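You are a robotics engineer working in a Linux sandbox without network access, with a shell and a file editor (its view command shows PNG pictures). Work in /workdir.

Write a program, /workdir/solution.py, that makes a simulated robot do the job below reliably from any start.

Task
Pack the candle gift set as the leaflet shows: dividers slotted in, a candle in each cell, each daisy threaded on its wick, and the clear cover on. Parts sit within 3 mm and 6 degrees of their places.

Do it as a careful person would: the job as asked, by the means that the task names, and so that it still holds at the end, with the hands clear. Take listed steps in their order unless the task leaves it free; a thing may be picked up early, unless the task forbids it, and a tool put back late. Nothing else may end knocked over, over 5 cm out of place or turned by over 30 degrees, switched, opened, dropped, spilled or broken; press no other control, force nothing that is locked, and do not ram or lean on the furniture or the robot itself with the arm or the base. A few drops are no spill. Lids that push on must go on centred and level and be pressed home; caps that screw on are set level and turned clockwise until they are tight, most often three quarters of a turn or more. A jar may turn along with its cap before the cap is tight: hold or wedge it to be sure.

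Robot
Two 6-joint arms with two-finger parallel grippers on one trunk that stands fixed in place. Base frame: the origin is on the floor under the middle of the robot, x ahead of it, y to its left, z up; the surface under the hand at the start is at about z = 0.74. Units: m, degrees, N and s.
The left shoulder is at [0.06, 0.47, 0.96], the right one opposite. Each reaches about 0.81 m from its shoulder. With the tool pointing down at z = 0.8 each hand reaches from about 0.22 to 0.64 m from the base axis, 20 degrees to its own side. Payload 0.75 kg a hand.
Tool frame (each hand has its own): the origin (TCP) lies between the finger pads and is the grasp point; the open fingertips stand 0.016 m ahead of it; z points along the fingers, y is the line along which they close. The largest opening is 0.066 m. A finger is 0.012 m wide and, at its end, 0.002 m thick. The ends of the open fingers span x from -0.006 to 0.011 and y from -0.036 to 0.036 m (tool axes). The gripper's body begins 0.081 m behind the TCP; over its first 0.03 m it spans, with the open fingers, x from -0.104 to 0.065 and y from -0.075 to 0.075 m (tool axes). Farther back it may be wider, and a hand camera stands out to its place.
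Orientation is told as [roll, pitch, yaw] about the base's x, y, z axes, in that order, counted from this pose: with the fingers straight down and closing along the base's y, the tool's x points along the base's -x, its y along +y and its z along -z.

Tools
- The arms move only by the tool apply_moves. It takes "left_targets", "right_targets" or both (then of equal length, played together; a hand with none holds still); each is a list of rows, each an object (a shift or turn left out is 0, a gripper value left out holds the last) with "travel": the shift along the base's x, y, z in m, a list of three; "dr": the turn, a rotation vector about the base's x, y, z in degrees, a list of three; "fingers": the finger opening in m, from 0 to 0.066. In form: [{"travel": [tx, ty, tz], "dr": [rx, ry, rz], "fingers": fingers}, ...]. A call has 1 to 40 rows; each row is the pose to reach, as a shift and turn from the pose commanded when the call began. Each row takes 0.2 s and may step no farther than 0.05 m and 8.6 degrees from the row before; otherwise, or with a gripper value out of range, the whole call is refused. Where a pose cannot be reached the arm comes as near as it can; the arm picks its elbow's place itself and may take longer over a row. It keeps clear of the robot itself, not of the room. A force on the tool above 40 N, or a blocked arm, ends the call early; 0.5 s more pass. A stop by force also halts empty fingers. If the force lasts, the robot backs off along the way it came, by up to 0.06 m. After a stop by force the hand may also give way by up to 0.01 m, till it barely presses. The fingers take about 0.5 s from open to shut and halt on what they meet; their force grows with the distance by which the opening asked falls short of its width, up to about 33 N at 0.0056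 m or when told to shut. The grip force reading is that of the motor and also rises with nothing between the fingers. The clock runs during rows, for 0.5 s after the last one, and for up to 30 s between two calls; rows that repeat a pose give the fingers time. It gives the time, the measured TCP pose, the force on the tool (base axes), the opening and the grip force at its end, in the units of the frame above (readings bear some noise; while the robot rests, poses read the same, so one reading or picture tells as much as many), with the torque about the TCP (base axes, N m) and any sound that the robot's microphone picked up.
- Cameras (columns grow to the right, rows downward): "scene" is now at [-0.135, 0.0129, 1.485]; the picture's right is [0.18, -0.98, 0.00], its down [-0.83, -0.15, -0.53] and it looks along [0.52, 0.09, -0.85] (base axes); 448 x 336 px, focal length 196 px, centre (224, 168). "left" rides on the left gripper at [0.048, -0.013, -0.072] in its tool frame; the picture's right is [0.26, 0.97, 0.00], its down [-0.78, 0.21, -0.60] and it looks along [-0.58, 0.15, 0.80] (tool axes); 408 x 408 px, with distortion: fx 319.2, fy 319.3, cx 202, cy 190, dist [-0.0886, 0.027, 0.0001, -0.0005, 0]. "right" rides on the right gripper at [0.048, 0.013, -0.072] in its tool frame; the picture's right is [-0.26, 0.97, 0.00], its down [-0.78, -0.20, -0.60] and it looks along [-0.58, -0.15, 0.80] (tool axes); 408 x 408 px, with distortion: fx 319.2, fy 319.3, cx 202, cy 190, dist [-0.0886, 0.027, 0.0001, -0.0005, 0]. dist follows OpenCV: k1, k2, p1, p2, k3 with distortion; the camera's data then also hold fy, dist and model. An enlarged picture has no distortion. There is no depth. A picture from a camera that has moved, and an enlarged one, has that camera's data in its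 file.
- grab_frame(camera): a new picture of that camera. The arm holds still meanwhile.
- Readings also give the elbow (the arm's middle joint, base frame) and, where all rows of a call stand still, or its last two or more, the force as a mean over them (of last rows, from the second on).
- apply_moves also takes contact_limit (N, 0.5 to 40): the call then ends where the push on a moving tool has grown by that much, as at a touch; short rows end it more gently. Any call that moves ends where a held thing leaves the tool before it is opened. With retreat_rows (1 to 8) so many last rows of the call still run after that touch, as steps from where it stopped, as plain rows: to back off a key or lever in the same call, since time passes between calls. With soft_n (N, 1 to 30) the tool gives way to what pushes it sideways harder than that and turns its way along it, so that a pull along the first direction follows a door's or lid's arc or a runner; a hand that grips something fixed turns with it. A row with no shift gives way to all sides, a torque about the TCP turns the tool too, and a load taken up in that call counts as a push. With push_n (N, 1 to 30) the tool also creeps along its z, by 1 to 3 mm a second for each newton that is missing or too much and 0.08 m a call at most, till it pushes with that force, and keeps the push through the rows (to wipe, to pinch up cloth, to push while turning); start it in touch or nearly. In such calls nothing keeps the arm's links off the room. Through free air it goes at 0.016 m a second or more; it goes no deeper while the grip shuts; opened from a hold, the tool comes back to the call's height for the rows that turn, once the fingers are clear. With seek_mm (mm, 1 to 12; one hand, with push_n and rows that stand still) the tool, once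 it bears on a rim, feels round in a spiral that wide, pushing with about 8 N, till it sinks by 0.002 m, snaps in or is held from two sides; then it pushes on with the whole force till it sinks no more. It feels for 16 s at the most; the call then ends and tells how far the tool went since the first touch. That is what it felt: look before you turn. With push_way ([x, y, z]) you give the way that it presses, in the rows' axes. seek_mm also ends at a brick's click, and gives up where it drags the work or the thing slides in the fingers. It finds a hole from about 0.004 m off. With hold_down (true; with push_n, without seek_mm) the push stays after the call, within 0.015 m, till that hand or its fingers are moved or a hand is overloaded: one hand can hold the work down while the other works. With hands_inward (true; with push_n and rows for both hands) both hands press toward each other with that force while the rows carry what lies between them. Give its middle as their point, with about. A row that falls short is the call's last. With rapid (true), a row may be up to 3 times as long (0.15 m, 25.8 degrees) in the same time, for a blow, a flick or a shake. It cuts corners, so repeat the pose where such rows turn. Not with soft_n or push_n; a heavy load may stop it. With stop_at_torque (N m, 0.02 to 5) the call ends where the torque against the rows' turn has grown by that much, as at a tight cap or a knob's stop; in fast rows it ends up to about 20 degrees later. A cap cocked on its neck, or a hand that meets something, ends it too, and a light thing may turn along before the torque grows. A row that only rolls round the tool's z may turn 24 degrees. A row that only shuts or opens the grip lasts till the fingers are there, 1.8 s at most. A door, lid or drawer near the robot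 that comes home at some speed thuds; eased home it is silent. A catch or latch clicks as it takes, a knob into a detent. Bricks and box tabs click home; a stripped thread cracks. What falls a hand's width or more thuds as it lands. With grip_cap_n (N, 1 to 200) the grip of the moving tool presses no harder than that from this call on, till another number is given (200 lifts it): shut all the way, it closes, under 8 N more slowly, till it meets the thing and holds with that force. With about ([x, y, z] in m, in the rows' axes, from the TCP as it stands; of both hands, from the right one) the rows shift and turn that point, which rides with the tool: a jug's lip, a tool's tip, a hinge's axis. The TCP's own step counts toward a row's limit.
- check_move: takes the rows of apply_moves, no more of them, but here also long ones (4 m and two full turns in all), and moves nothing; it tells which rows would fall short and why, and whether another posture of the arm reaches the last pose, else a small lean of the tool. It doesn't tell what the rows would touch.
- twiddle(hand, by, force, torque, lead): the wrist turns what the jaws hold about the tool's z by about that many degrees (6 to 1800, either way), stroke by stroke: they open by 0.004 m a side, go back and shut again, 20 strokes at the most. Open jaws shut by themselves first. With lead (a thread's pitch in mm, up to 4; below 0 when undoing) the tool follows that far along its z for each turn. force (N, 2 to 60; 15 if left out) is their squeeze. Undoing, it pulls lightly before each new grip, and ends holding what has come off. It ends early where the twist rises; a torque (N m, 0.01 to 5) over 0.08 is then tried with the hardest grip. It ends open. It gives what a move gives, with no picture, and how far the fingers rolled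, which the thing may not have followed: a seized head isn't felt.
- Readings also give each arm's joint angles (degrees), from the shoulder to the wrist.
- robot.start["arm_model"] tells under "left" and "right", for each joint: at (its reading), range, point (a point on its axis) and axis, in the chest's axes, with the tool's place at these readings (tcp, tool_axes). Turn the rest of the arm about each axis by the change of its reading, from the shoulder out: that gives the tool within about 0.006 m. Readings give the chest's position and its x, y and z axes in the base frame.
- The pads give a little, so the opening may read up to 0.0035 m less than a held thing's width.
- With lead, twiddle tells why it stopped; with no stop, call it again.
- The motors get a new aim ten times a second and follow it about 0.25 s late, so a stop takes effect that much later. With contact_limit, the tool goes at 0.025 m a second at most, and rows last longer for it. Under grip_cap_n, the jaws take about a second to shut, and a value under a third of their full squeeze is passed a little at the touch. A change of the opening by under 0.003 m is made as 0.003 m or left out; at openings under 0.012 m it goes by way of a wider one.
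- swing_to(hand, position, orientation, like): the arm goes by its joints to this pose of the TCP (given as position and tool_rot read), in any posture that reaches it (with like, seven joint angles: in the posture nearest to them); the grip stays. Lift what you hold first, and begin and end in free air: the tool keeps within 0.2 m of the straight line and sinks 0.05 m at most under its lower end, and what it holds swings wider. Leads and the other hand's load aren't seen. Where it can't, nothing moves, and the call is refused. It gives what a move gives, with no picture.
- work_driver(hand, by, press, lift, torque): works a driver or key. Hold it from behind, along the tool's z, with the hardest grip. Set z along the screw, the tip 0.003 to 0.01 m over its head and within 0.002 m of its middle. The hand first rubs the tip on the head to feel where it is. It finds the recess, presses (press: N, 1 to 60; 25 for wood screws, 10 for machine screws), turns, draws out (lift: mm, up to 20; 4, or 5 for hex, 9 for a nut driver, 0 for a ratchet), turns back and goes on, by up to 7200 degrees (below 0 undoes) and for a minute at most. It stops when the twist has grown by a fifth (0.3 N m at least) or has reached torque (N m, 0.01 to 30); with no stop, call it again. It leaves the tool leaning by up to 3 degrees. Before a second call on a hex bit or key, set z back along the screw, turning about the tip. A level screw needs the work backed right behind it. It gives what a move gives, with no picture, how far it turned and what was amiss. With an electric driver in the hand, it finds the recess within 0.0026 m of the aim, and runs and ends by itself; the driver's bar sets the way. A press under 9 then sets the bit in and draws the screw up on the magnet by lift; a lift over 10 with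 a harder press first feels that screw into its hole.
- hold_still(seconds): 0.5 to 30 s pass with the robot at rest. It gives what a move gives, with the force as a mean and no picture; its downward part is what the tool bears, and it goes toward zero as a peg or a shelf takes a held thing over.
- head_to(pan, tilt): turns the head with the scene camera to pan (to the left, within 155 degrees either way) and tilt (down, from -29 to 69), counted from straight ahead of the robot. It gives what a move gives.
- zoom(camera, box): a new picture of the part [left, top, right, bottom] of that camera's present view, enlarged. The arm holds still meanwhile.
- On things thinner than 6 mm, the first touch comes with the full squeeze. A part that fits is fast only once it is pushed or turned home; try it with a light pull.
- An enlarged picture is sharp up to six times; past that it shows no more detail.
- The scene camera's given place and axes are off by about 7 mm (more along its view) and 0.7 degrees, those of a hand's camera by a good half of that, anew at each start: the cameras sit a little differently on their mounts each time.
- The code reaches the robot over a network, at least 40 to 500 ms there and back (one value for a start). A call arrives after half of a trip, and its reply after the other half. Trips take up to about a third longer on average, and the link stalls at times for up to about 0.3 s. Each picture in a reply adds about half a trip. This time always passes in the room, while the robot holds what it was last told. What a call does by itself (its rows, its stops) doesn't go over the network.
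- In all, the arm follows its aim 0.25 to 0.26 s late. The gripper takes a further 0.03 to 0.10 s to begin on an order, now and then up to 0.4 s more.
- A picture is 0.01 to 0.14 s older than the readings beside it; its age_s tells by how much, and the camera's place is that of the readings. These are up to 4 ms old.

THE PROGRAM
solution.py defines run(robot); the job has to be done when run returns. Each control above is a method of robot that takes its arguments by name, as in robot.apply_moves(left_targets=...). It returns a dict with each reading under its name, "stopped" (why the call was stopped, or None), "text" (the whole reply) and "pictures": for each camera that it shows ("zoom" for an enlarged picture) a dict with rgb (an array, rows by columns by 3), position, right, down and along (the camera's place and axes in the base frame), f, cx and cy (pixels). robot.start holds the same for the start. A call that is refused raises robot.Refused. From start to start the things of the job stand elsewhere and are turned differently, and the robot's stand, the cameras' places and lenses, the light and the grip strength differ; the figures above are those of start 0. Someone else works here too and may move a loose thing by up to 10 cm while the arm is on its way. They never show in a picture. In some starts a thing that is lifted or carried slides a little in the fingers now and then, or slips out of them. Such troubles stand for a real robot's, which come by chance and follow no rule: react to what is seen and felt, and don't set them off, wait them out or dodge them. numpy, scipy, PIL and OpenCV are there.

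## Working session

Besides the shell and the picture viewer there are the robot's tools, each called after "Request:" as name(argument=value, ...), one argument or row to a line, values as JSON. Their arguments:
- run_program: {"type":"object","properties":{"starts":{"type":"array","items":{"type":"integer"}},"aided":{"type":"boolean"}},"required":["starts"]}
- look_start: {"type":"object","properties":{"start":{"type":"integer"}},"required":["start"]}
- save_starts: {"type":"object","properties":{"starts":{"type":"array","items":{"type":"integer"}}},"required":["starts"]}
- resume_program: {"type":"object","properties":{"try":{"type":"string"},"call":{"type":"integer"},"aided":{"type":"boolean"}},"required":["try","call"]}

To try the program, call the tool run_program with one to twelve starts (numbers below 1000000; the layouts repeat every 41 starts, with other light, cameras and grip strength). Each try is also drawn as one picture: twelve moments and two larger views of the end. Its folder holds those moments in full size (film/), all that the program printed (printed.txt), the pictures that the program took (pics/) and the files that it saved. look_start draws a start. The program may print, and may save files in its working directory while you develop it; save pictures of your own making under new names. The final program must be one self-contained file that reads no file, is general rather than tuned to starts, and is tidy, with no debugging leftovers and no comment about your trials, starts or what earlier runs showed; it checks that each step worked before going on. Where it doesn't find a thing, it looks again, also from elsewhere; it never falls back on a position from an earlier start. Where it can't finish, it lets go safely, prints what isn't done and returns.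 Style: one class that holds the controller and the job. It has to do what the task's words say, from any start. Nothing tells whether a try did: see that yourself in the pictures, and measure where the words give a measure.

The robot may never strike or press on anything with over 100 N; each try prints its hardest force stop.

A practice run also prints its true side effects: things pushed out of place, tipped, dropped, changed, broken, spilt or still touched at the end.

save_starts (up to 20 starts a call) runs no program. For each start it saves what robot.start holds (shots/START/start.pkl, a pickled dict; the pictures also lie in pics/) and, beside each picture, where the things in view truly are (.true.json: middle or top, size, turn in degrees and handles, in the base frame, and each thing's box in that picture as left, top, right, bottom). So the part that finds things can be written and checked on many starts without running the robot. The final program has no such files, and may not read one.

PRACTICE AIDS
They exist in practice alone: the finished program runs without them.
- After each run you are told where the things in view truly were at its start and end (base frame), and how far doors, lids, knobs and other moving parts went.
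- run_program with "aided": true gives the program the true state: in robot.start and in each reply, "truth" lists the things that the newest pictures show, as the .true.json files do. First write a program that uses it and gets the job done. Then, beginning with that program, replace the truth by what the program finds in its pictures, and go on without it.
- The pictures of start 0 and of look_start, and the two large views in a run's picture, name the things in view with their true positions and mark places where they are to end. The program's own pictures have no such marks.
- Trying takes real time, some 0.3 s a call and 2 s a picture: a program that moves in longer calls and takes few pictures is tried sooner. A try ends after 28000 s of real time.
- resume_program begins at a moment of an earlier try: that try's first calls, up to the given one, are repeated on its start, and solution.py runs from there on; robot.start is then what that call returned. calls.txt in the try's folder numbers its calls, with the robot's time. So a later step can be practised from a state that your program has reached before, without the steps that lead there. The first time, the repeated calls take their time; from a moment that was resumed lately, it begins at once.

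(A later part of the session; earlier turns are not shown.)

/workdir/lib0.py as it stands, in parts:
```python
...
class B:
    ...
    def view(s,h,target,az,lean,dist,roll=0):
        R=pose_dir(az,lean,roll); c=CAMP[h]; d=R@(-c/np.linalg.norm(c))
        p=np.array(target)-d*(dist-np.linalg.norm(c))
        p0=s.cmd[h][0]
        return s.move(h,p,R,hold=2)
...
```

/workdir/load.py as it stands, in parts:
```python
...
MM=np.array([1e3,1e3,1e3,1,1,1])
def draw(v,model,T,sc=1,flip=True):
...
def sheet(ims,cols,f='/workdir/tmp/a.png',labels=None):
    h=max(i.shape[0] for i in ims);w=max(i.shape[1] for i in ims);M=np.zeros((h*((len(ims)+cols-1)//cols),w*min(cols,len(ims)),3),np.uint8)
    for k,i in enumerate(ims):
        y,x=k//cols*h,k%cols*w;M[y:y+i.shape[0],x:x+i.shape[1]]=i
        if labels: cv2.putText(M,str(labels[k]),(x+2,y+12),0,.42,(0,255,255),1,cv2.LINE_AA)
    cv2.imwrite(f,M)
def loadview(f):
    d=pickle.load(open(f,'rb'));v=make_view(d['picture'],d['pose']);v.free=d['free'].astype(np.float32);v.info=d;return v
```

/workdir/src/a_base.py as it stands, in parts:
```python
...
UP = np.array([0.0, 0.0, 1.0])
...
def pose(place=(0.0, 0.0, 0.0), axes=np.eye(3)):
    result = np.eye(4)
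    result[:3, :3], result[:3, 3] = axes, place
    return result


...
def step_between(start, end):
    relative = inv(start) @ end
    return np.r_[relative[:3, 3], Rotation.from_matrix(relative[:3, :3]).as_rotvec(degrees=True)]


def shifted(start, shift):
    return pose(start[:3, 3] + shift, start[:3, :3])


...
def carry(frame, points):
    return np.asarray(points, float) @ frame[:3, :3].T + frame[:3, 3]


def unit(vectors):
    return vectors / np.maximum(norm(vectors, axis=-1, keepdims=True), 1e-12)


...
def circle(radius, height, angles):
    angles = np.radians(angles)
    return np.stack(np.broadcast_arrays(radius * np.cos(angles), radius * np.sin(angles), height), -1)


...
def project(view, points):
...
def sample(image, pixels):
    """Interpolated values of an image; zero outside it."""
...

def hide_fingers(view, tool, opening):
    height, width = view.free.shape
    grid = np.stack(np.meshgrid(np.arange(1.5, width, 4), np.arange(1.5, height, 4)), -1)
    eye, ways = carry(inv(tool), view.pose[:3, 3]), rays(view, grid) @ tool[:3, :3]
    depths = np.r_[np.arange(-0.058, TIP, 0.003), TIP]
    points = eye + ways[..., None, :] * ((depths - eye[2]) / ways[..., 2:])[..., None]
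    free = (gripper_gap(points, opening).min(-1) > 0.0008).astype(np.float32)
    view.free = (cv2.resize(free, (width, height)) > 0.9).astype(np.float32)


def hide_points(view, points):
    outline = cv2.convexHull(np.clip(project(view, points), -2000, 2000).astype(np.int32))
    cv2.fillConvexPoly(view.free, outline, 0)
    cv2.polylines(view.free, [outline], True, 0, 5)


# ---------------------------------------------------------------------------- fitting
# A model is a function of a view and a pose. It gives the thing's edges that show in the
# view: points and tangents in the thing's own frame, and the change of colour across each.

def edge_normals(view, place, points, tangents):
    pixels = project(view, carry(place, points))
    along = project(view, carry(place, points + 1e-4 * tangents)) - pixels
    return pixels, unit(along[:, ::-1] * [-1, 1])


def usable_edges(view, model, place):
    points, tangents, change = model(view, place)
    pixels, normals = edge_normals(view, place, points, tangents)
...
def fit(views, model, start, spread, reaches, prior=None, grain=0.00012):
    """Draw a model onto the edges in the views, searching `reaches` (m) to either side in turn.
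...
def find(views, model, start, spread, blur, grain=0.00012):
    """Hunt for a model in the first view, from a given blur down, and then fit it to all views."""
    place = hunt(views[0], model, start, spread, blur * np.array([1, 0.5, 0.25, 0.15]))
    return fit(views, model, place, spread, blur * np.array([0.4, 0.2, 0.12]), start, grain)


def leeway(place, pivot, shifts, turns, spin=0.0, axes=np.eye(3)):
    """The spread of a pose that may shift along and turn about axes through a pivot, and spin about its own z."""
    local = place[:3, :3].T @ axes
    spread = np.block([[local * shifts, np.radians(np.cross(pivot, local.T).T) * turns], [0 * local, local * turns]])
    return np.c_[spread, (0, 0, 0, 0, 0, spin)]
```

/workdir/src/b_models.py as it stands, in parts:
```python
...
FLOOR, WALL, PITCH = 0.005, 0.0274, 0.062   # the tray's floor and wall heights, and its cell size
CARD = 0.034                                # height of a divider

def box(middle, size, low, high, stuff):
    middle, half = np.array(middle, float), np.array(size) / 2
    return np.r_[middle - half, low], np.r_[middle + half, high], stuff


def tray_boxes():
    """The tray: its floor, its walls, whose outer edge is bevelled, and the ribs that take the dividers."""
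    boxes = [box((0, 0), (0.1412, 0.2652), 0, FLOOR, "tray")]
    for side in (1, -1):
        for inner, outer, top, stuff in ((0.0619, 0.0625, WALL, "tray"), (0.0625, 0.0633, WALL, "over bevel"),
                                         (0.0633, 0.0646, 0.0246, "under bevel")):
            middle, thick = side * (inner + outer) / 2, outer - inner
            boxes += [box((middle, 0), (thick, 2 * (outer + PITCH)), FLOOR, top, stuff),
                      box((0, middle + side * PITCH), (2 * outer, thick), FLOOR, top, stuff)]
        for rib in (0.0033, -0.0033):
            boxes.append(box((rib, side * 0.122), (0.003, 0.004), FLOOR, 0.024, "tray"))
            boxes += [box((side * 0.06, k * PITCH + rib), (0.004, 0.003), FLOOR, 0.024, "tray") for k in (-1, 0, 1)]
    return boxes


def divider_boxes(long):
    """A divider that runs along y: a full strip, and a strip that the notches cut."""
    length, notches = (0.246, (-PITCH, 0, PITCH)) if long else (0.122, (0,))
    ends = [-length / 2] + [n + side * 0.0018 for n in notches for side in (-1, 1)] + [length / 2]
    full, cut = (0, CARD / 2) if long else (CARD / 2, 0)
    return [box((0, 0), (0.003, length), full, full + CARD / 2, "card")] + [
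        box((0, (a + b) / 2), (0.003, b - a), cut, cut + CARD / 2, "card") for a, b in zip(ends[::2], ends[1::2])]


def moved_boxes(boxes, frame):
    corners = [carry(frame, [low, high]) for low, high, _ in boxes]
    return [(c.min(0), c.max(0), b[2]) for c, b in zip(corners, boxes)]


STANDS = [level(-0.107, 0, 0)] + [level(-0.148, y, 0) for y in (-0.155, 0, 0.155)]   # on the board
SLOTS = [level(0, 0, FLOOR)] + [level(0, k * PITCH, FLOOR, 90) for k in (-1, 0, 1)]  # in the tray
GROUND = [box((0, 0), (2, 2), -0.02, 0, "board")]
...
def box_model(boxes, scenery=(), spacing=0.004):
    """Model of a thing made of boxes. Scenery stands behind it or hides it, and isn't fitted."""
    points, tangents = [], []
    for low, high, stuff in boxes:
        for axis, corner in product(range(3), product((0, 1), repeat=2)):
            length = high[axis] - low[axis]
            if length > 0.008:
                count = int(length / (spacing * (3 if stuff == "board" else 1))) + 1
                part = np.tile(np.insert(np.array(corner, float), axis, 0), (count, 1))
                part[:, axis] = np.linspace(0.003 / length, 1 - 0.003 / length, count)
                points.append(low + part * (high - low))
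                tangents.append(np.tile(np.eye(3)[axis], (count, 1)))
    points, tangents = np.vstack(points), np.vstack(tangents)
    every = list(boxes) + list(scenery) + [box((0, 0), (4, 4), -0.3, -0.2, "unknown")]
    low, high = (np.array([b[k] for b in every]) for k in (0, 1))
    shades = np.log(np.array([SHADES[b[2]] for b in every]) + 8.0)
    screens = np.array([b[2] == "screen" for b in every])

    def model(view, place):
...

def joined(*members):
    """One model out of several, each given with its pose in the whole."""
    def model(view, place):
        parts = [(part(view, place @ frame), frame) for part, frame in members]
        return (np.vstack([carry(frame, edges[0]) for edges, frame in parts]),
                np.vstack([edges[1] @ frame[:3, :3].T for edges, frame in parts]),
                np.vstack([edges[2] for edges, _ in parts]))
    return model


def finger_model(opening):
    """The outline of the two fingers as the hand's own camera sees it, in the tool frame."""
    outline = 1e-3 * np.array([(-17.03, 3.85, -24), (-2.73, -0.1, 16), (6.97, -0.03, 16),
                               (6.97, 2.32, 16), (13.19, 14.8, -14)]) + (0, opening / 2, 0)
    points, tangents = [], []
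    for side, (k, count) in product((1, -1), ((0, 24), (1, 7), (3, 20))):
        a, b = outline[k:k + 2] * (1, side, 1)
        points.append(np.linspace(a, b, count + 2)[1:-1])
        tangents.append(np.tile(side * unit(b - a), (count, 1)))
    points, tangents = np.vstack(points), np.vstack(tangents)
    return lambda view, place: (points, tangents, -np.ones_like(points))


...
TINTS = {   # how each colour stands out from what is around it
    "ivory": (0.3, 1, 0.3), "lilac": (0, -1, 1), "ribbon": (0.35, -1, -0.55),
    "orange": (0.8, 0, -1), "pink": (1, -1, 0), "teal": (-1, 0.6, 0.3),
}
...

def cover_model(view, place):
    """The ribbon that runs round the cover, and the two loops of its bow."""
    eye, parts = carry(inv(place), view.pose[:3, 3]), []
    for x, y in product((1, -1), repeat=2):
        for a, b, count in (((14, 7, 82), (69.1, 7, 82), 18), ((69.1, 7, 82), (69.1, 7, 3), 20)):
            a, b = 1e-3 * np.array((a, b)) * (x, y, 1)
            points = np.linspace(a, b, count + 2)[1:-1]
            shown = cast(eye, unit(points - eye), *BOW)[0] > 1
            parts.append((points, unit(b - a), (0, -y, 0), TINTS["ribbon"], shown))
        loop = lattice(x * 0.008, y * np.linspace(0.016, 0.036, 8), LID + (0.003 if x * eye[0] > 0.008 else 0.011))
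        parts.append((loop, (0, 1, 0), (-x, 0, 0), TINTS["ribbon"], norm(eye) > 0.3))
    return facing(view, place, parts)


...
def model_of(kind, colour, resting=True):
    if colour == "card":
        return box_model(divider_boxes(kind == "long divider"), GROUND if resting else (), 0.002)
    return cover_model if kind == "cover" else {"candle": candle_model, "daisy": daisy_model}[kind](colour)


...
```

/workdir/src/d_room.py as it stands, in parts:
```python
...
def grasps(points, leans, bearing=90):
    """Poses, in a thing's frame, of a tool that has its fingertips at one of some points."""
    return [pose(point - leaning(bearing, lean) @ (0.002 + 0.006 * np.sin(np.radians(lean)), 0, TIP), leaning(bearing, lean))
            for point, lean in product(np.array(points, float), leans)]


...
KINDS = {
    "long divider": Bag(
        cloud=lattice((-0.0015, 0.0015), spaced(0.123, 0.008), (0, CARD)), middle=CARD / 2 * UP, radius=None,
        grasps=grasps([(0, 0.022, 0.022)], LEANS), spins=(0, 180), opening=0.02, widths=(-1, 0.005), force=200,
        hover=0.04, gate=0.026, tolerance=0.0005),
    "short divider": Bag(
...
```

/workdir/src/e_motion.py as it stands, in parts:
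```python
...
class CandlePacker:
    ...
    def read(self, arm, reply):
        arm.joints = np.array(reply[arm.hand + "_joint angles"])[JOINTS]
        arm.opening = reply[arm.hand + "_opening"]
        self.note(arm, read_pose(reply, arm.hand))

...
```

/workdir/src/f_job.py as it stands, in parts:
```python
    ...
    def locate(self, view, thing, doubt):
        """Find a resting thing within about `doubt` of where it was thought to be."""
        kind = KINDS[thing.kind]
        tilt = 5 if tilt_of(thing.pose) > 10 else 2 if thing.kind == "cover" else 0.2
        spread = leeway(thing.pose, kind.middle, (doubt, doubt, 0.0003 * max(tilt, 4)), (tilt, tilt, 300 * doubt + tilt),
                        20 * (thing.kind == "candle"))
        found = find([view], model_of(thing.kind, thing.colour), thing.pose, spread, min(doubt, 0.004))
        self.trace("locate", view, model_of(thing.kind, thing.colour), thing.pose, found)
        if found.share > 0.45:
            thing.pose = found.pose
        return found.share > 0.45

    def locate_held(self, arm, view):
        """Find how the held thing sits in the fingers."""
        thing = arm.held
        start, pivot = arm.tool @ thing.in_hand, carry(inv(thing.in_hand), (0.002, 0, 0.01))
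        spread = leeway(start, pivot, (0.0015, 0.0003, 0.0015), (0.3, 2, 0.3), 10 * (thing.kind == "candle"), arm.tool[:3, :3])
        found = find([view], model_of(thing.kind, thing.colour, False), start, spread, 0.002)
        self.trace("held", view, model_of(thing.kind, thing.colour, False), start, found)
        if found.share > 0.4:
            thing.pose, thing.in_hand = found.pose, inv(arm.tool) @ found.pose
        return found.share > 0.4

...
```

View /workdir/tmp/a.png

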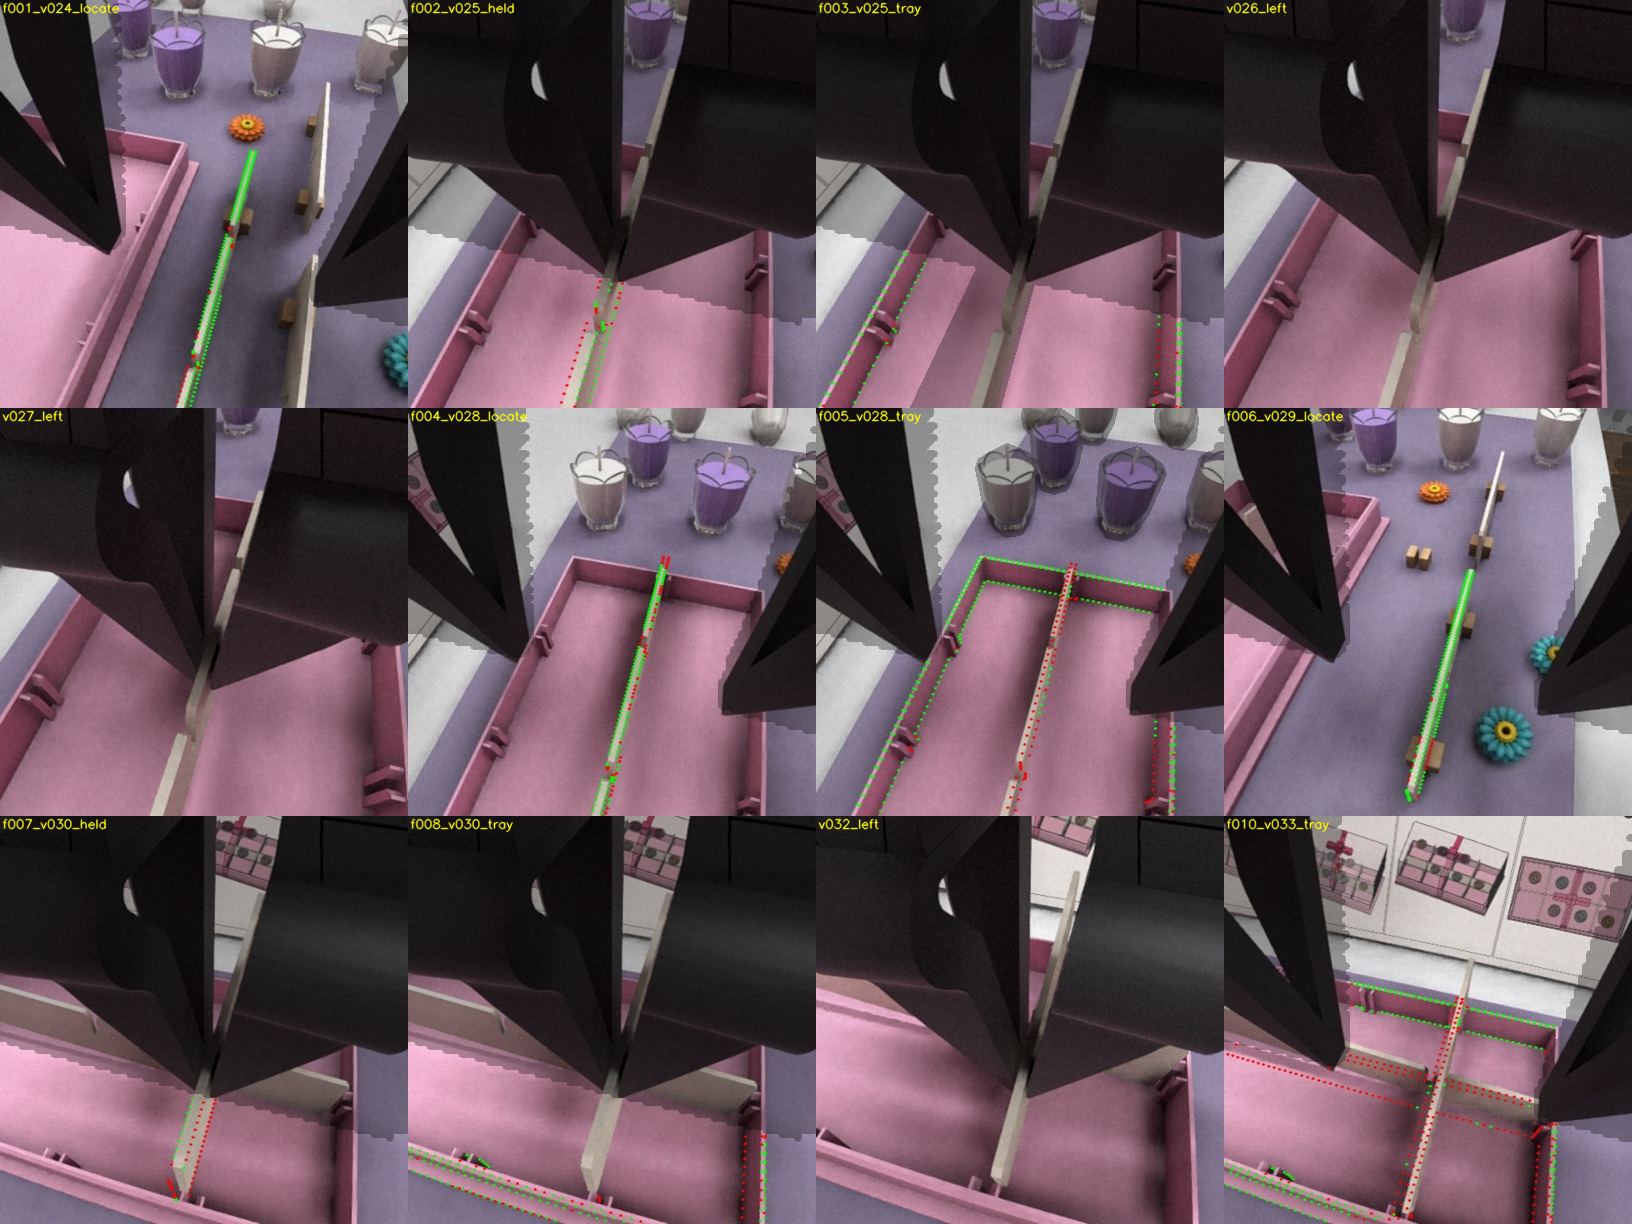

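```bash
cd /workdir; cat > tmp/s7.py <<'E'
exec(open('/workdir/load.py').read())
ims=[]
for k,kind,y0 in((25,'long divider',.022),(30,'short divider',-.03)):
    v=loadview(glob.glob(f'runs/026_start3/v0{k}*')[0]);T=v.info['tool'];v.free[:]=1
    G=grasps([(0,y0,.022)],[0])[0];P=shifted(T@inv(G),.002*UP)
    print(carry(inv(T),v.pose[:3,3])*1e3,v.info['opening'])
    im=draw(v,model_of(kind,'card',False),P,4);ims.append(im[1000:,600:1100]);ims.append(cv2.convertScaleAbs(draw(v,None,P,4)[1000:,600:1100],alpha=1.5))
    im=draw(v,finger_model(v.info['opening']),T,2);ims.append(cv2.convertScaleAbs(im[100:732,100:732],alpha=2))
sheet(ims,3)
E
python3 tmp/s7.py
```

```text
[ 49.27 -10.83 -74.48] 0.0017
[ 49.27 -10.83 -74.48] 0.0017
```

View /workdir/tmp/a.png

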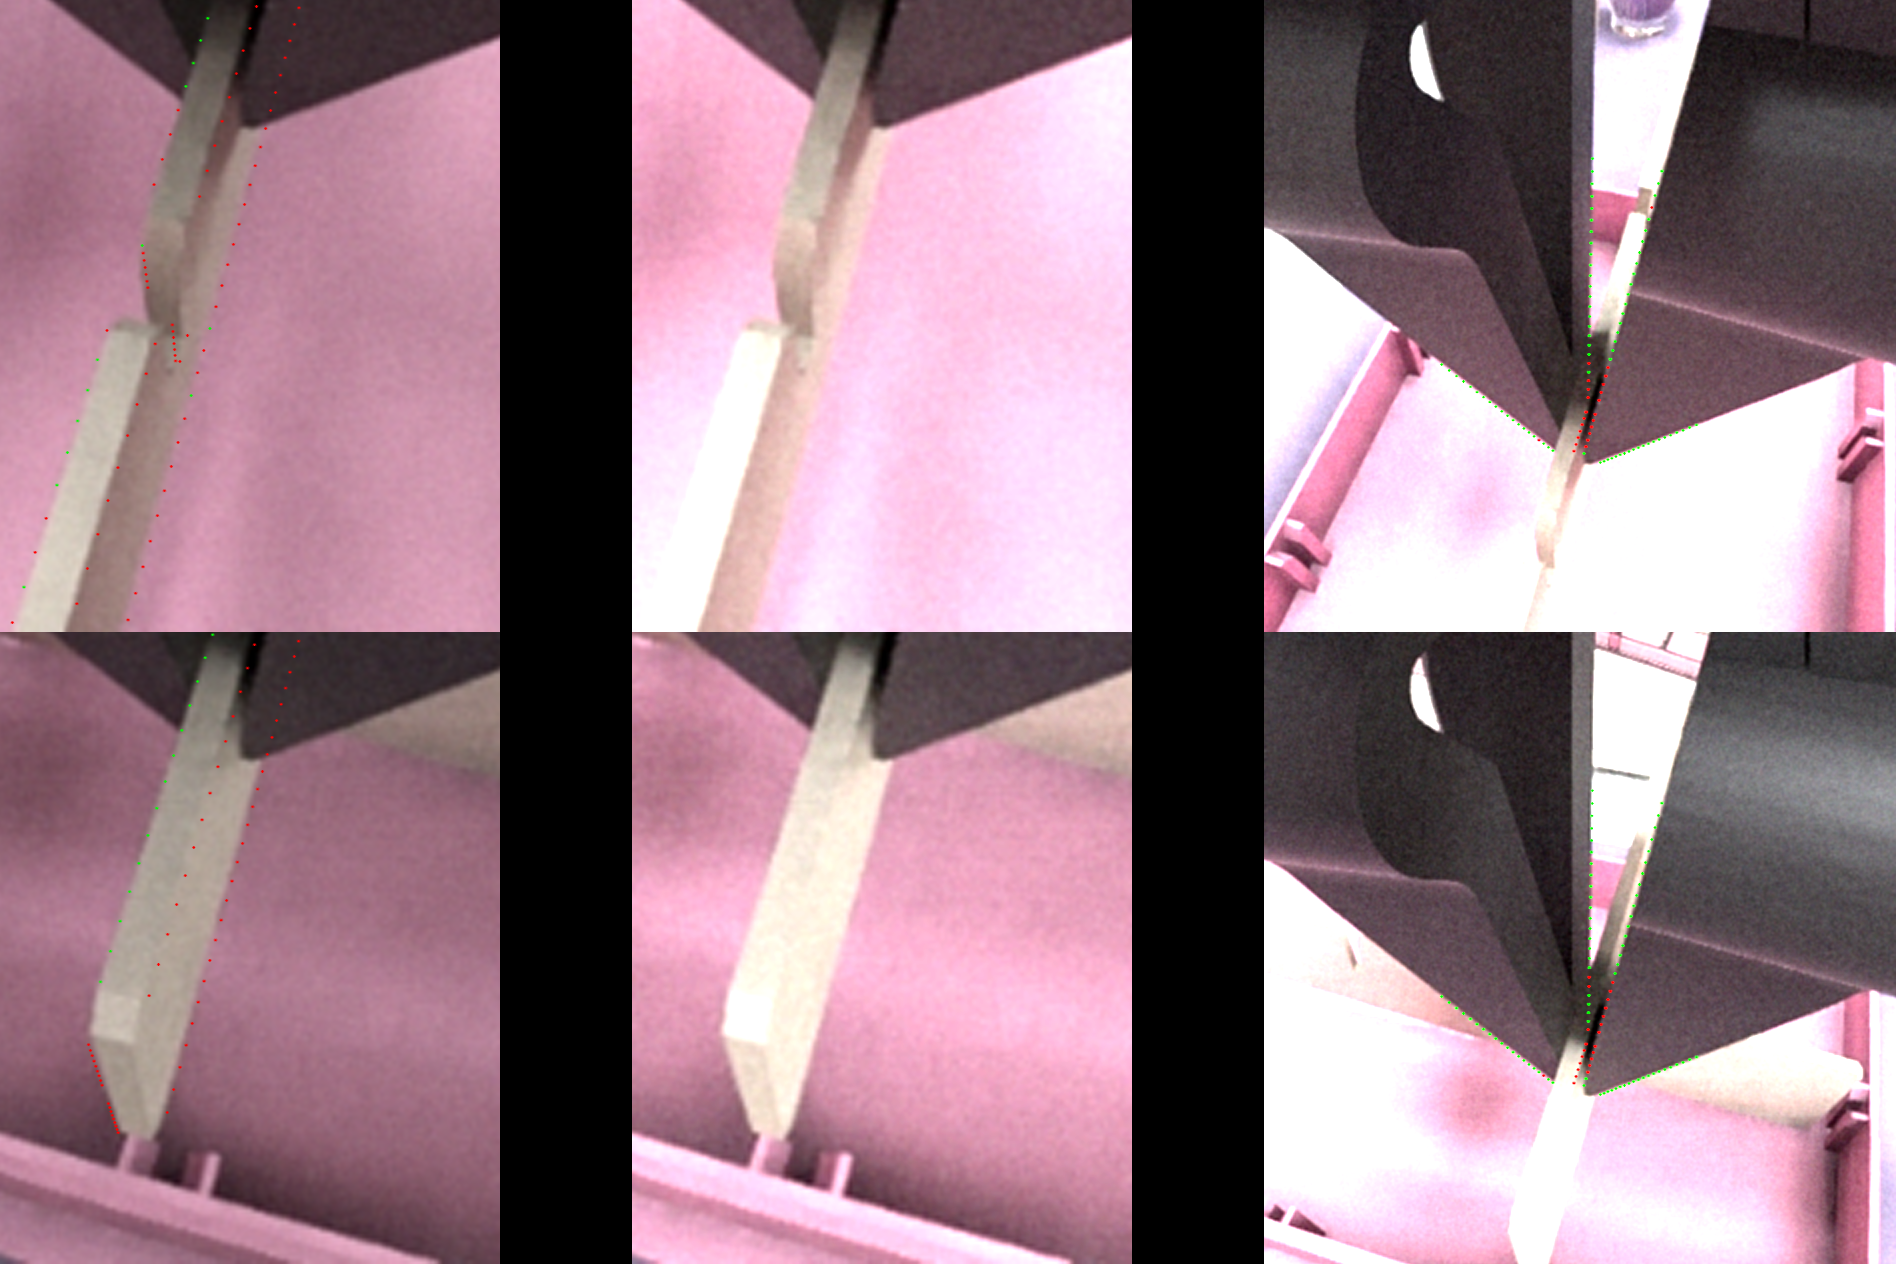

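```bash
cd /workdir; cat > tmp/s8.py <<'E'
exec(open('/workdir/load.py').read())
mt=box_model([b for b in tray_boxes() if b[1][2]!=.024],GROUND)
def plane(v,P,o,a,b,res=.00007,n=204,gain=1.3):
    u,z=np.meshgrid(np.arange(-n,n)*res,np.arange(n,-n,-1)*res);im=sample(v.rgb,project(v,carry(P,np.array(o)+u[...,None]*a+z[...,None]*b)))[...,::-1].copy()
    im=np.clip((im-im.mean())*gain+140,0,255).astype(np.uint8);m=int(n*res*1e3)
    for r,h in product(range(-m,m+1),repeat=2):
        if r%2==0 and h%2==0: cv2.circle(im,(int(round(n+r*1e-3/res)),int(round(n-h*1e-3/res))),1 if r%10==0 and h%10==0 else 0,(0,255,0) if r%10==0 and h%10==0 else (255,255,255),-1)
    return im
X,Y,Z=np.eye(3);ims=[]
def tr(f):
    v=loadview(glob.glob(f)[0]);B=v.info['board'];r=fit([v],mt,B,np.array([.001,.001,.0003,.1,.1,.2]),(.002,.001,.0006));print(step_between(B,r.pose)*MM,r.share,carry(inv(r.pose),v.pose[:3,3])*1e3);return v,r.pose
v,P=tr('runs/021_start3/v054*');ims+=[draw(v,None,P)]
for d in (.058,.0619): ims.append(plane(v,P,(-d,0,.016),Y,Z))
for f in ('runs/021_start3/v054*','runs/021_start3/v055*','runs/021_start3/v051*','runs/021_start3/v053*'):
    v,P=tr(f)
    for o in [(sx*.06,k*PITCH,.024) for sx in(1,-1) for k in(-1,0,1)]+[(0,.122,.024),(0,-.122,.024)]:
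        px=project(v,carry(P,o))
        if (px>20).all() and (px<388).all():
            print(f,o);o=np.array(o)
            a,n=(Y,X) if o[0] else (X,Y)
            ims.append(plane(v,P,o,a,n,.00005));ims.append(plane(v,P,o-.002*n*np.sign(o@n)-.008*Z,a,Z))
v=loadview('runs/020_start3/v026_right_candle.pkl');ims.append(plane(v,v.info['board'],(-.1492,-.155-.03,.017),-Y,Z,.0002))
v=loadview('runs/019_start3/v010_left.pkl');ims.append(plane(v,v.info['board'],(-.1082,.09,.017),-Y,Z,.0002))
sheet(ims,4)
E
python3 tmp/s8.py
```

```text
[ 0.23  0.    0.02  0.    0.01 -0.08] 1.0 [-86.2   20.19 158.74]
[ 0.23  0.    0.02  0.    0.01 -0.08] 1.0 [-86.2   20.19 158.74]
runs/021_start3/v054* (-0.06, 0.0, 0.024)
[-0.13  0.    0.04  0.    0.03 -0.07] 0.704225352112676 [-62.68 114.17 132.91]
runs/021_start3/v055* (-0.06, 0.0, 0.024)
[ 0.   -0.08  0.04  0.01  0.01  0.  ] 0.7756410256410257 [-122.4   149.54  134.8 ]
[ 0.23 -0.04  0.11  0.04 -0.07 -0.03] 0.8299319727891157 [-192.87   81.4   122.93]
runs/021_start3/v053* (0, 0.122, 0.024)
```

View /workdir/tmp/a.png

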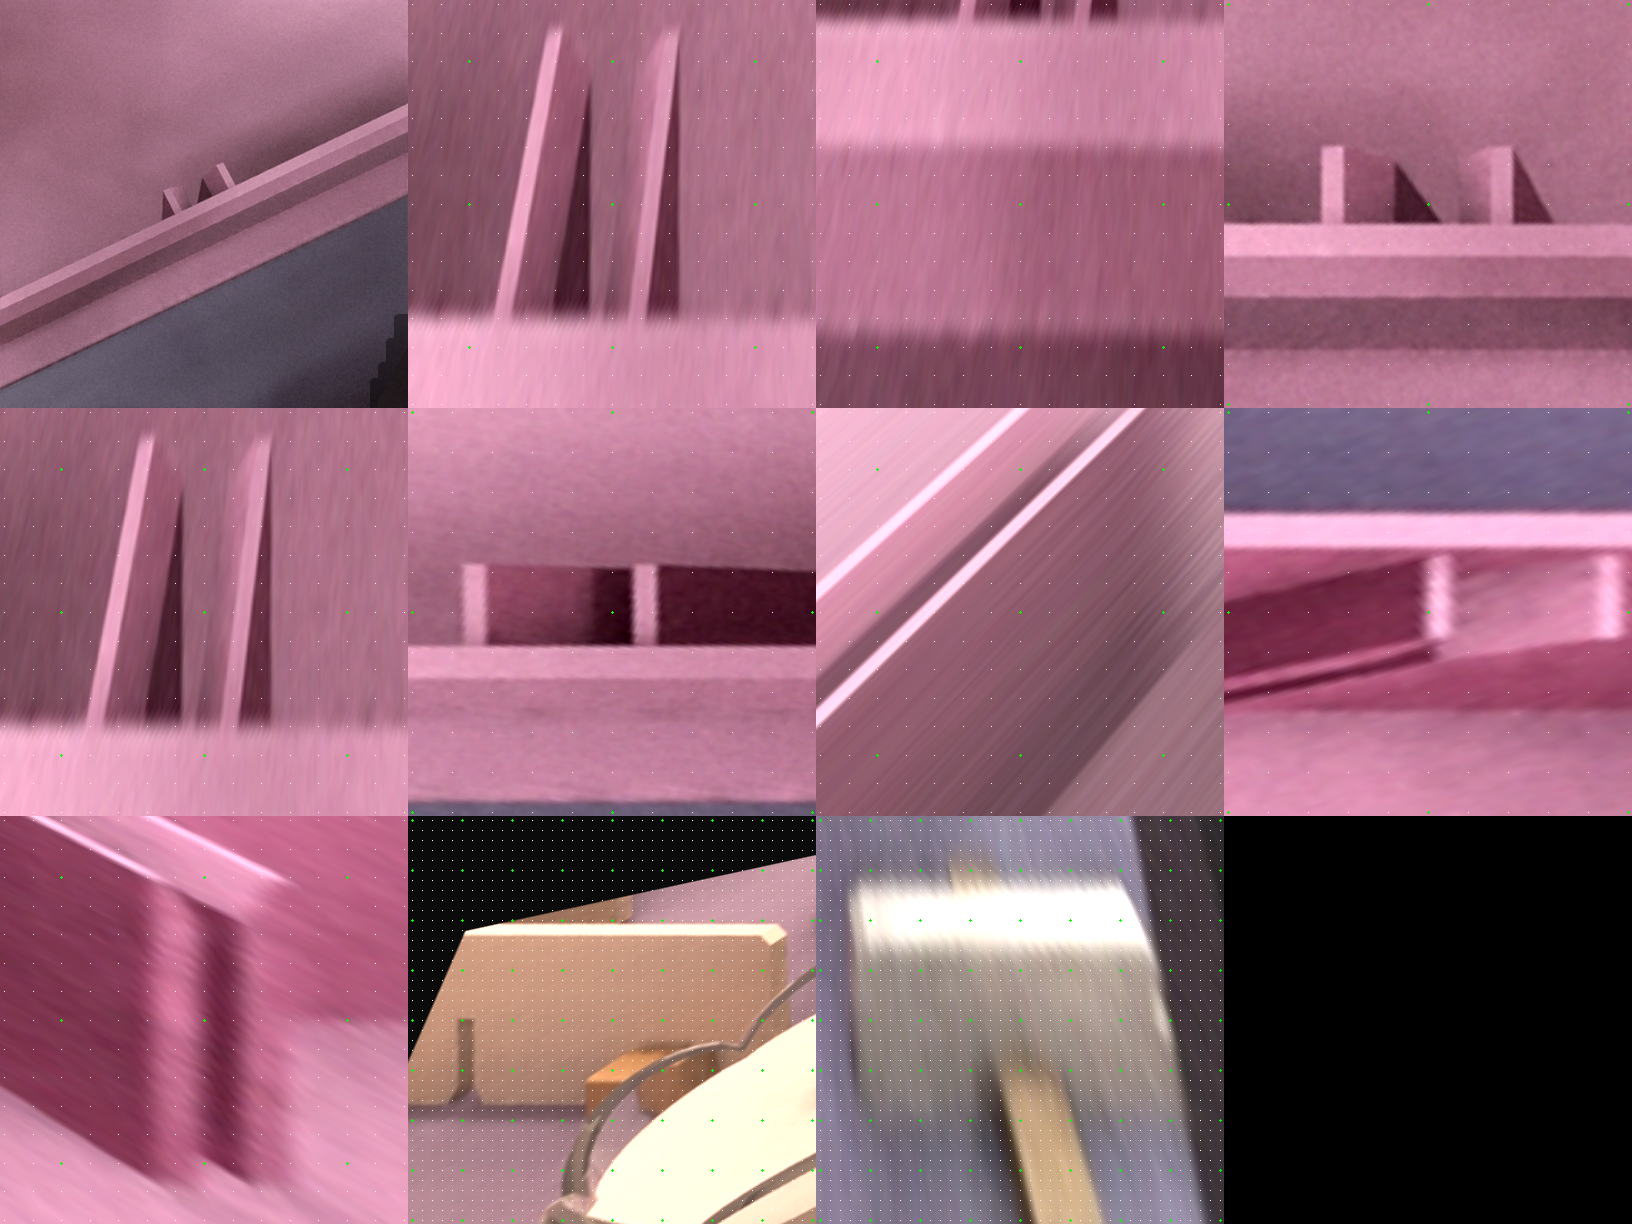

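```bash
cd /workdir; python3 - <<'E'
p='/workdir/src/a_base.py';s=open(p).read()
old=s[s.index('def hide_fingers'):s.index('# ---------------------------------------------------------------------------- fitting')]
new='''def hide_points(view, points):
    """Rule out the part of a view that a convex body with these points covers."""
    ahead = (points - view.pose[:3, 3]) @ view.pose[:3, 2] > 0.01
    if ahead.any():
        outline = cv2.convexHull(np.clip(project(view, points[ahead]), -9000, 9000).astype(np.int32))
        cv2.fillConvexPoly(view.free, outline, 0)
        cv2.polylines(view.free, [outline], True, 0, 3)


def hide_fingers(view, tool, opening):
    tips = np.array([(-2.7, -0.2, 16), (7, -0.2, 16), (7, 2.5, 16), (7, 2.5, 16)])
    roots = np.array([(-24.5, 5.6, -45), (10, 12, -45), (19.6, 28, -45), (-2, 80, -30)])
    finger = 1e-3 * np.vstack([np.linspace(tips[:3], roots[:3], 8).reshape(-1, 3), roots[3]]) + (0, opening / 2, 0)
    for side in (1, -1):
        hide_points(view, carry(tool, finger * (1, side, 1)))


'''
s=s.replace(old,new);open(p,'w').write(s)

p='/workdir/src/b_models.py';s=open(p).read()
s=s.replace('''        for rib in (0.0033, -0.0033):
            boxes.append(box((rib, side * 0.122), (0.003, 0.004), FLOOR, 0.024, "tray"))
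            boxes += [box((side * 0.06, k * PITCH + rib), (0.004, 0.003), FLOOR, 0.024, "tray") for k in (-1, 0, 1)]
''','''        for (rib, thick, top), way in product(((0.00265, 0.0021, 0.021), (0.00425, 0.0011, 0.026)), (1, -1)):
            boxes.append(box((way * rib, side * 0.12175), (thick, 0.0043), FLOOR, top, "tray"))
            boxes += [box((side * 0.05975, k * PITCH + way * rib), (0.0043, thick), FLOOR, top, "tray") for k in (-1, 0, 1)]
''')
s=s.replace("side * 0.0018 for","side * 0.00155 for").replace("(0.003, length), full","(THICK, length), full").replace("(0.003, b - a), cut","(THICK, b - a), cut")
s=s.replace("CARD = 0.034                                # height of a divider","CARD, THICK = 0.034, 0.0025                 # height and thickness of a divider")
s=s.replace('''            if length > 0.008:
                count = int(length / (spacing * (3 if stuff == "board" else 1))) + 1
                part = np.tile(np.insert(np.array(corner, float), axis, 0), (count, 1))
                part[:, axis] = np.linspace(0.003 / length, 1 - 0.003 / length, count)
''','''            if length > 0.004:
                count, margin = int(length / (spacing * (3 if stuff == "board" else 1))) + 1, min(0.003 / length, 0.3)
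                part = np.tile(np.insert(np.array(corner, float), axis, 0), (count, 1))
                part[:, axis] = np.linspace(margin, 1 - margin, count)
''')
old=s[s.index('def joined'):s.index('def finger_model')]
s=s.replace(old,'')
old=s[s.index('def cover_model'):]
new='''def prism(outline, half, axis):
    """The corners of the two faces of a body that is an outline (in mm) drawn out along an axis."""
    return 1e-3 * np.array([np.insert(np.array(outline, float), axis, end, 1) for end in (-half, half)])


def outline_model(prisms, tint, spacing):
    """Model of a thing of one colour that is made of prisms: its outline against whatever lies behind."""
    rims, points, tangents = [], [], []
    for faces in prisms:
        following = np.roll(faces, -1, 1)
        counts = (norm(following[0] - faces[0], axis=1) / 0.012).astype(int) + 1
        rims.append(np.hstack([np.linspace(faces[:, k], following[:, k], n, False, axis=1) for k, n in enumerate(counts)]))
        for a, b in list(zip(faces.reshape(-1, 3), following.reshape(-1, 3))) + list(zip(*faces)):
            count = int(2 * (norm(b - a) / spacing) ** 0.6) + 1
            points.append(np.linspace(a, b, count + 2)[1:-1])
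            tangents.append(np.tile(unit(b - a), (count, 1)))
    points, tangents = np.vstack(points), np.vstack(tangents)

    def model(view, place):
        cover = np.zeros(2 * np.array(view.free.shape), np.uint8)
        for rim in rims:
            world = carry(place, rim)
            ahead = ((world - view.pose[:3, 3]) @ view.pose[:3, 2] > 0.02).all(0)
            corners = np.round(32 * project(view, world)).astype(np.int32)
            for k in np.flatnonzero(ahead & np.roll(ahead, 1)):
                cv2.fillConvexPoly(cover, corners[[0, 0, 1, 1], [k - 1, k, k, k - 1]], 255, shift=4)
            for face in corners[:, ahead] if ahead.any() else ():
                cv2.fillPoly(cover, [face], 255, shift=4)
        pixels, normals = edge_normals(view, place, points, tangents)
        side = np.subtract(*(sample(cover, 2 * (pixels + k * normals)) / 255 for k in (1.2, -1.2)))
        shown = (np.abs(side) > 0.9) & ((carry(place, points) - view.pose[:3, 3]) @ view.pose[:3, 2] > 0.03)
        return points[shown], tangents[shown], side[shown, None] * np.array(tint)

    return model


def card_model(long):
    """A divider, with its cut corners and the funnels of its notches."""
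    half, notches = (123, (-62, 0, 62)) if long else (61, (0,))
    notch = np.array([(-3.55, 34), (-1.55, 31), (-1.55, 17), (1.55, 17), (1.55, 31), (3.55, 34)])
    end = np.array([(half - 2, 34), (half, 32), (half, 2), (half - 2, 0)])
    outline = np.vstack([notch + (y, 0) for y in notches] + [end, end[::-1] * (-1, 1)])
    return outline_model([prism(outline if long else (0, 34) - outline, 500 * THICK, 0)], TINTS["card"], 0.0012)


def cover_model():
    """The ribbon that runs round the cover, with its knot and two loops."""
    strips = [[(-69.1, 82), (69.1, 82), (69.1, 81), (-69.1, 81)]]
    strips += [[(x, 2.5), (x, 82), (x * 0.99, 82), (x * 0.99, 2.5)] for x in (-69.1, 69.1)]
    loop = np.array([(8, 86), (8, 92), (35, 95), (40, 92), (41, 88), (39, 84), (35, 83)])
    knot = [(-10, 82), (-10, 97), (-6, 101), (6, 101), (10, 97), (10, 82)]
    return outline_model([prism(strip, 7, 1) for strip in strips] + [prism(loop * (k, 1), 8, 0) for k in (1, -1)]
                         + [prism(knot, 10, 0)], TINTS["ribbon"], 0.0025)


@lru_cache(maxsize=None)
def model_of(kind, colour):
    if colour == "card":
        return card_model(kind == "long divider")
    return cover_model() if kind == "cover" else {"candle": candle_model, "daisy": daisy_model}[kind](colour)


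@lru_cache(maxsize=None)
def tray_model(slots):
    dividers = [part for k in slots for part in moved_boxes(divider_boxes(k == 0), SLOTS[k])]
    return box_model(tray_boxes() + dividers, GROUND)
'''
s=s.replace(old,new).replace('"ribbon": (0.35, -1, -0.55),','"ribbon": (0.35, -1, -0.55), "card": (-0.2, 1, -0.5),')
open(p,'w').write(s)
p='/workdir/src/f_job.py';s=open(p).read()
s=s.replace("thing.colour, False)","thing.colour)");open(p,'w').write(s)
E
cat > tmp/s9.py <<'E'
exec(open('/workdir/load.py').read())
ims=[];lab=[]
def lv(k):
    v=loadview(glob.glob(f'runs/026_start3/v0{k}*')[0]);v.free[:]=1;hide_fingers(v,v.info['tool'],v.info['opening']);return v
def go(v,m,P,sp,blur,sc=1):
    t=time.time();r=find([v],m,P,sp,blur);print((r.pose-P)[:3,3]*1e3,P[:3,:3]@step_between(P,r.pose)[3:],'%.2f'%r.share,r.count,'%.2fs'%(time.time()-t));ims.append(draw(v,m,r.pose,1.4));return r
for k,kind,st in((24,'long divider',0),(29,'short divider',2)):
    v=lv(k);P=v.info['board']@STANDS[st];go(v,model_of(kind,'card'),P,leeway(P,CARD/2*UP,(.005,.005,.0008),(.2,.2,1.5)),.004)
for k,kind,y0 in((25,'long divider',.022),(30,'short divider',-.03)):
    v=lv(k);T=v.info['tool']
    G=grasps([(0,y0,.022)],[0])[0];P=shifted(T@inv(G),.002*UP);pivot=carry(inv(P)@T,(.002,0,.01))
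    go(v,model_of(kind,'card'),P,leeway(P,pivot,(.0015,.0002,.0008),(.3,1,.3),0,T[:3,:3]),.002)
for k,sl in((25,()),(30,())):
    v=lv(k);B=v.info['board'];T=v.info['tool'];G=grasps([(0,(.022,-.03)[k>25],.022)],[0])[0];hide_points(v,carry(T@inv(G),KINDS[('long divider','short divider')[k>25]].cloud*(2,1,1)))
    go(v,tray_model(sl),B,leeway(B,carry(inv(B),T[:3,3]),(.002,.002,.0008),(.2,.2,.6)),.003)
sheet(ims,3)
E
python3 tmp/s9.py
```

```text
Traceback (most recent call last):
  File "/workdir/tmp/s9.py", line 8, in <module>
    v=lv(k);P=v.info['board']@STANDS[st];go(v,model_of(kind,'card'),P,leeway(P,CARD/2*UP,(.005,.005,.0008),(.2,.2,1.5)),.004)
                                         ~~^^^^^^^^^^^^^^^^^^^^^^^^^^^^^^^^^^^^^^^^^^^^^^^^^^^^^^^^^^^^^^^^^^^^^^^^^^^^^^^^^^
  File "/workdir/tmp/s9.py", line 6, in go
    t=time.time();r=find([v],m,P,sp,blur);print((r.pose-P)[:3,3]*1e3,P[:3,:3]@step_between(P,r.pose)[3:],'%.2f'%r.share,r.count,'%.2fs'%(time.time()-t));ims.append(draw(v,m,r.pose,1.4));return r
                    ~~~~^^^^^^^^^^^^^^^^^
  File "<string>", line 268, in find
  File "<string>", line 248, in hunt
  File "<string>", line 174, in usable_edges
  File "<string>", line 497, in model
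cv2.error: OpenCV(4.12.0) /io/opencv/modules/imgproc/src/drawing.cpp:2426: error: (-215:Assertion failed) p.checkVector(2, CV_32S) > 0 in function 'fillPoly'
```

View /workdir/tmp/a.png

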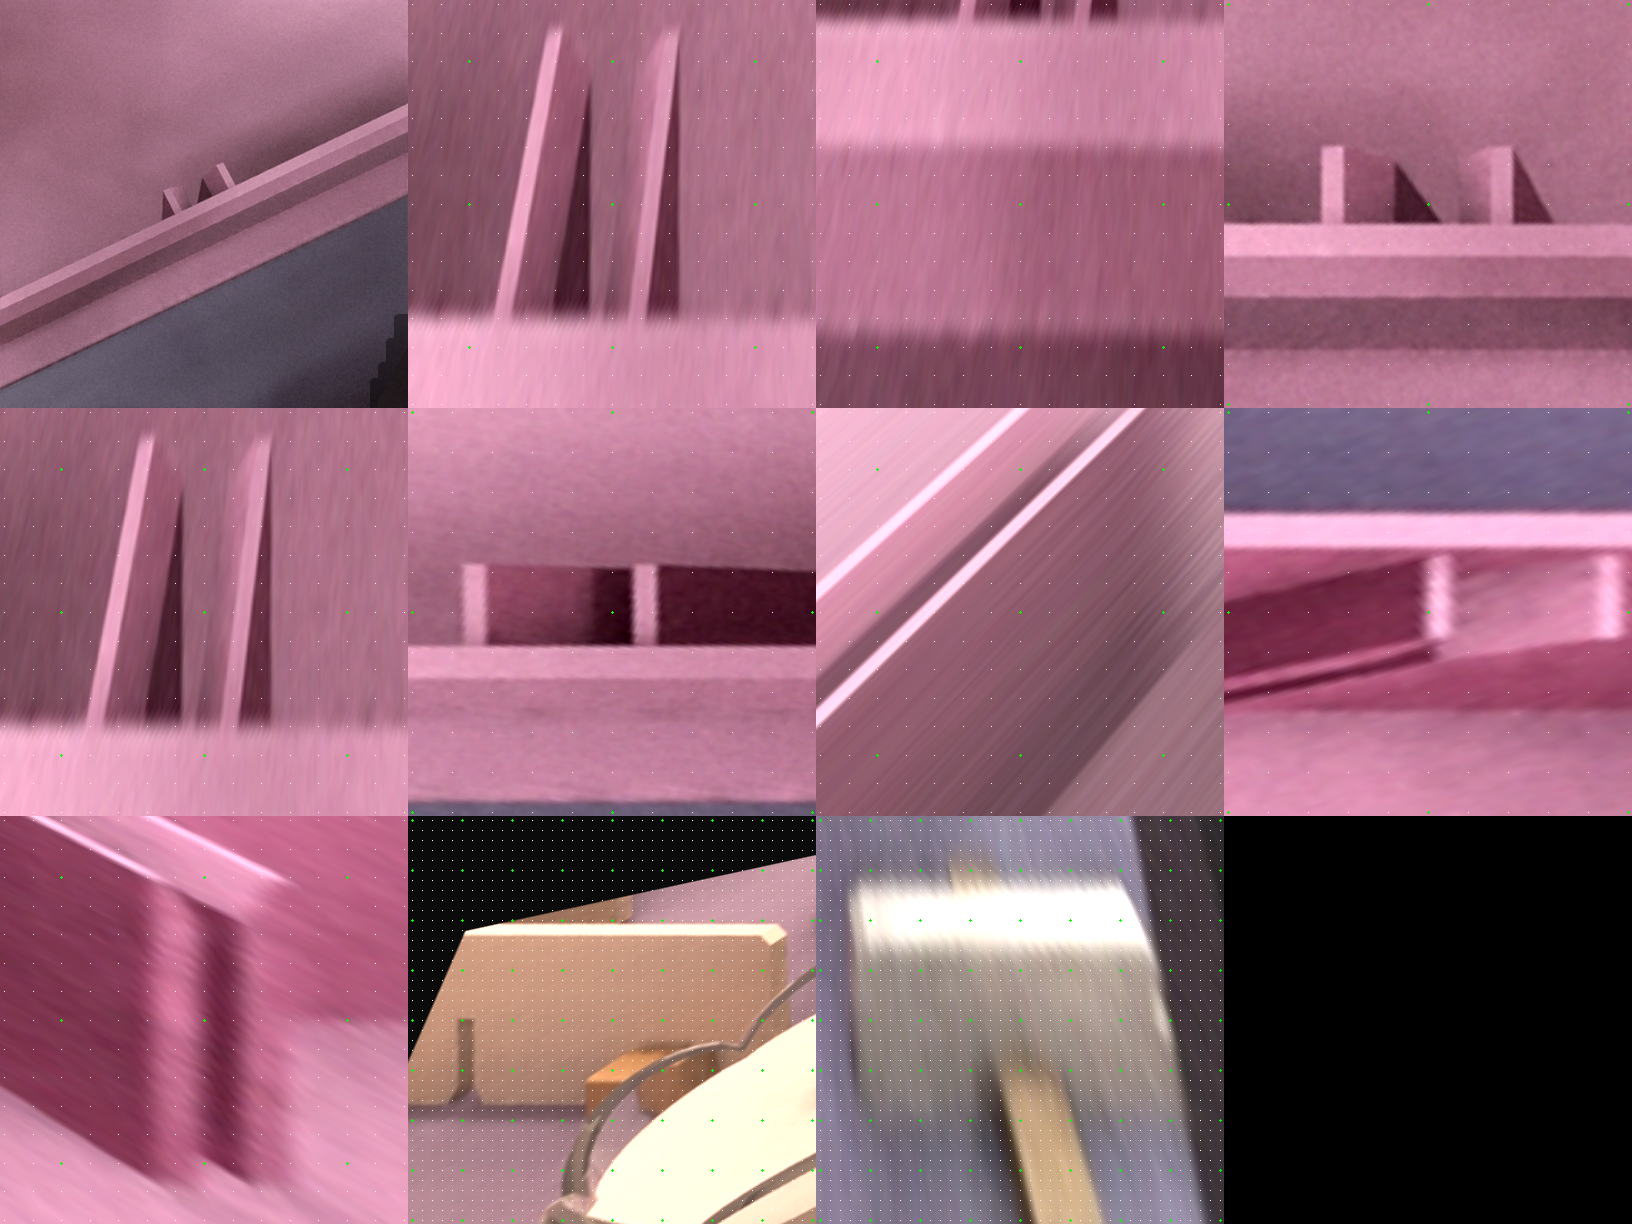

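```bash
cd /workdir; sed -i 's/cv2.fillPoly(cover, \[face\], 255, shift=4)/cv2.fillPoly(cover, [face.copy()], 255, shift=4)/' src/b_models.py; python3 tmp/s9.py
```

```text
[-0.11  0.48  0.41] [-0.08 -0.02  0.  ] 0.91 120 0.12s
[-0.07 -0.11  0.29] [-0.02 -0.01 -0.02] 0.77 108 0.10s
[0.03 1.26 0.08] [-0.43  0.07  0.15] 0.73 47 0.06s
[0.19 0.02 0.25] [-0.1   0.28 -0.08] 0.79 44 0.06s
[ 0.04 -0.18 -0.01] [-0.01 -0.05  0.03] 0.81 141 0.18s
[ 0.25 -0.05  0.35] [-0.02  0.09  0.05] 0.70 162 0.22s
```

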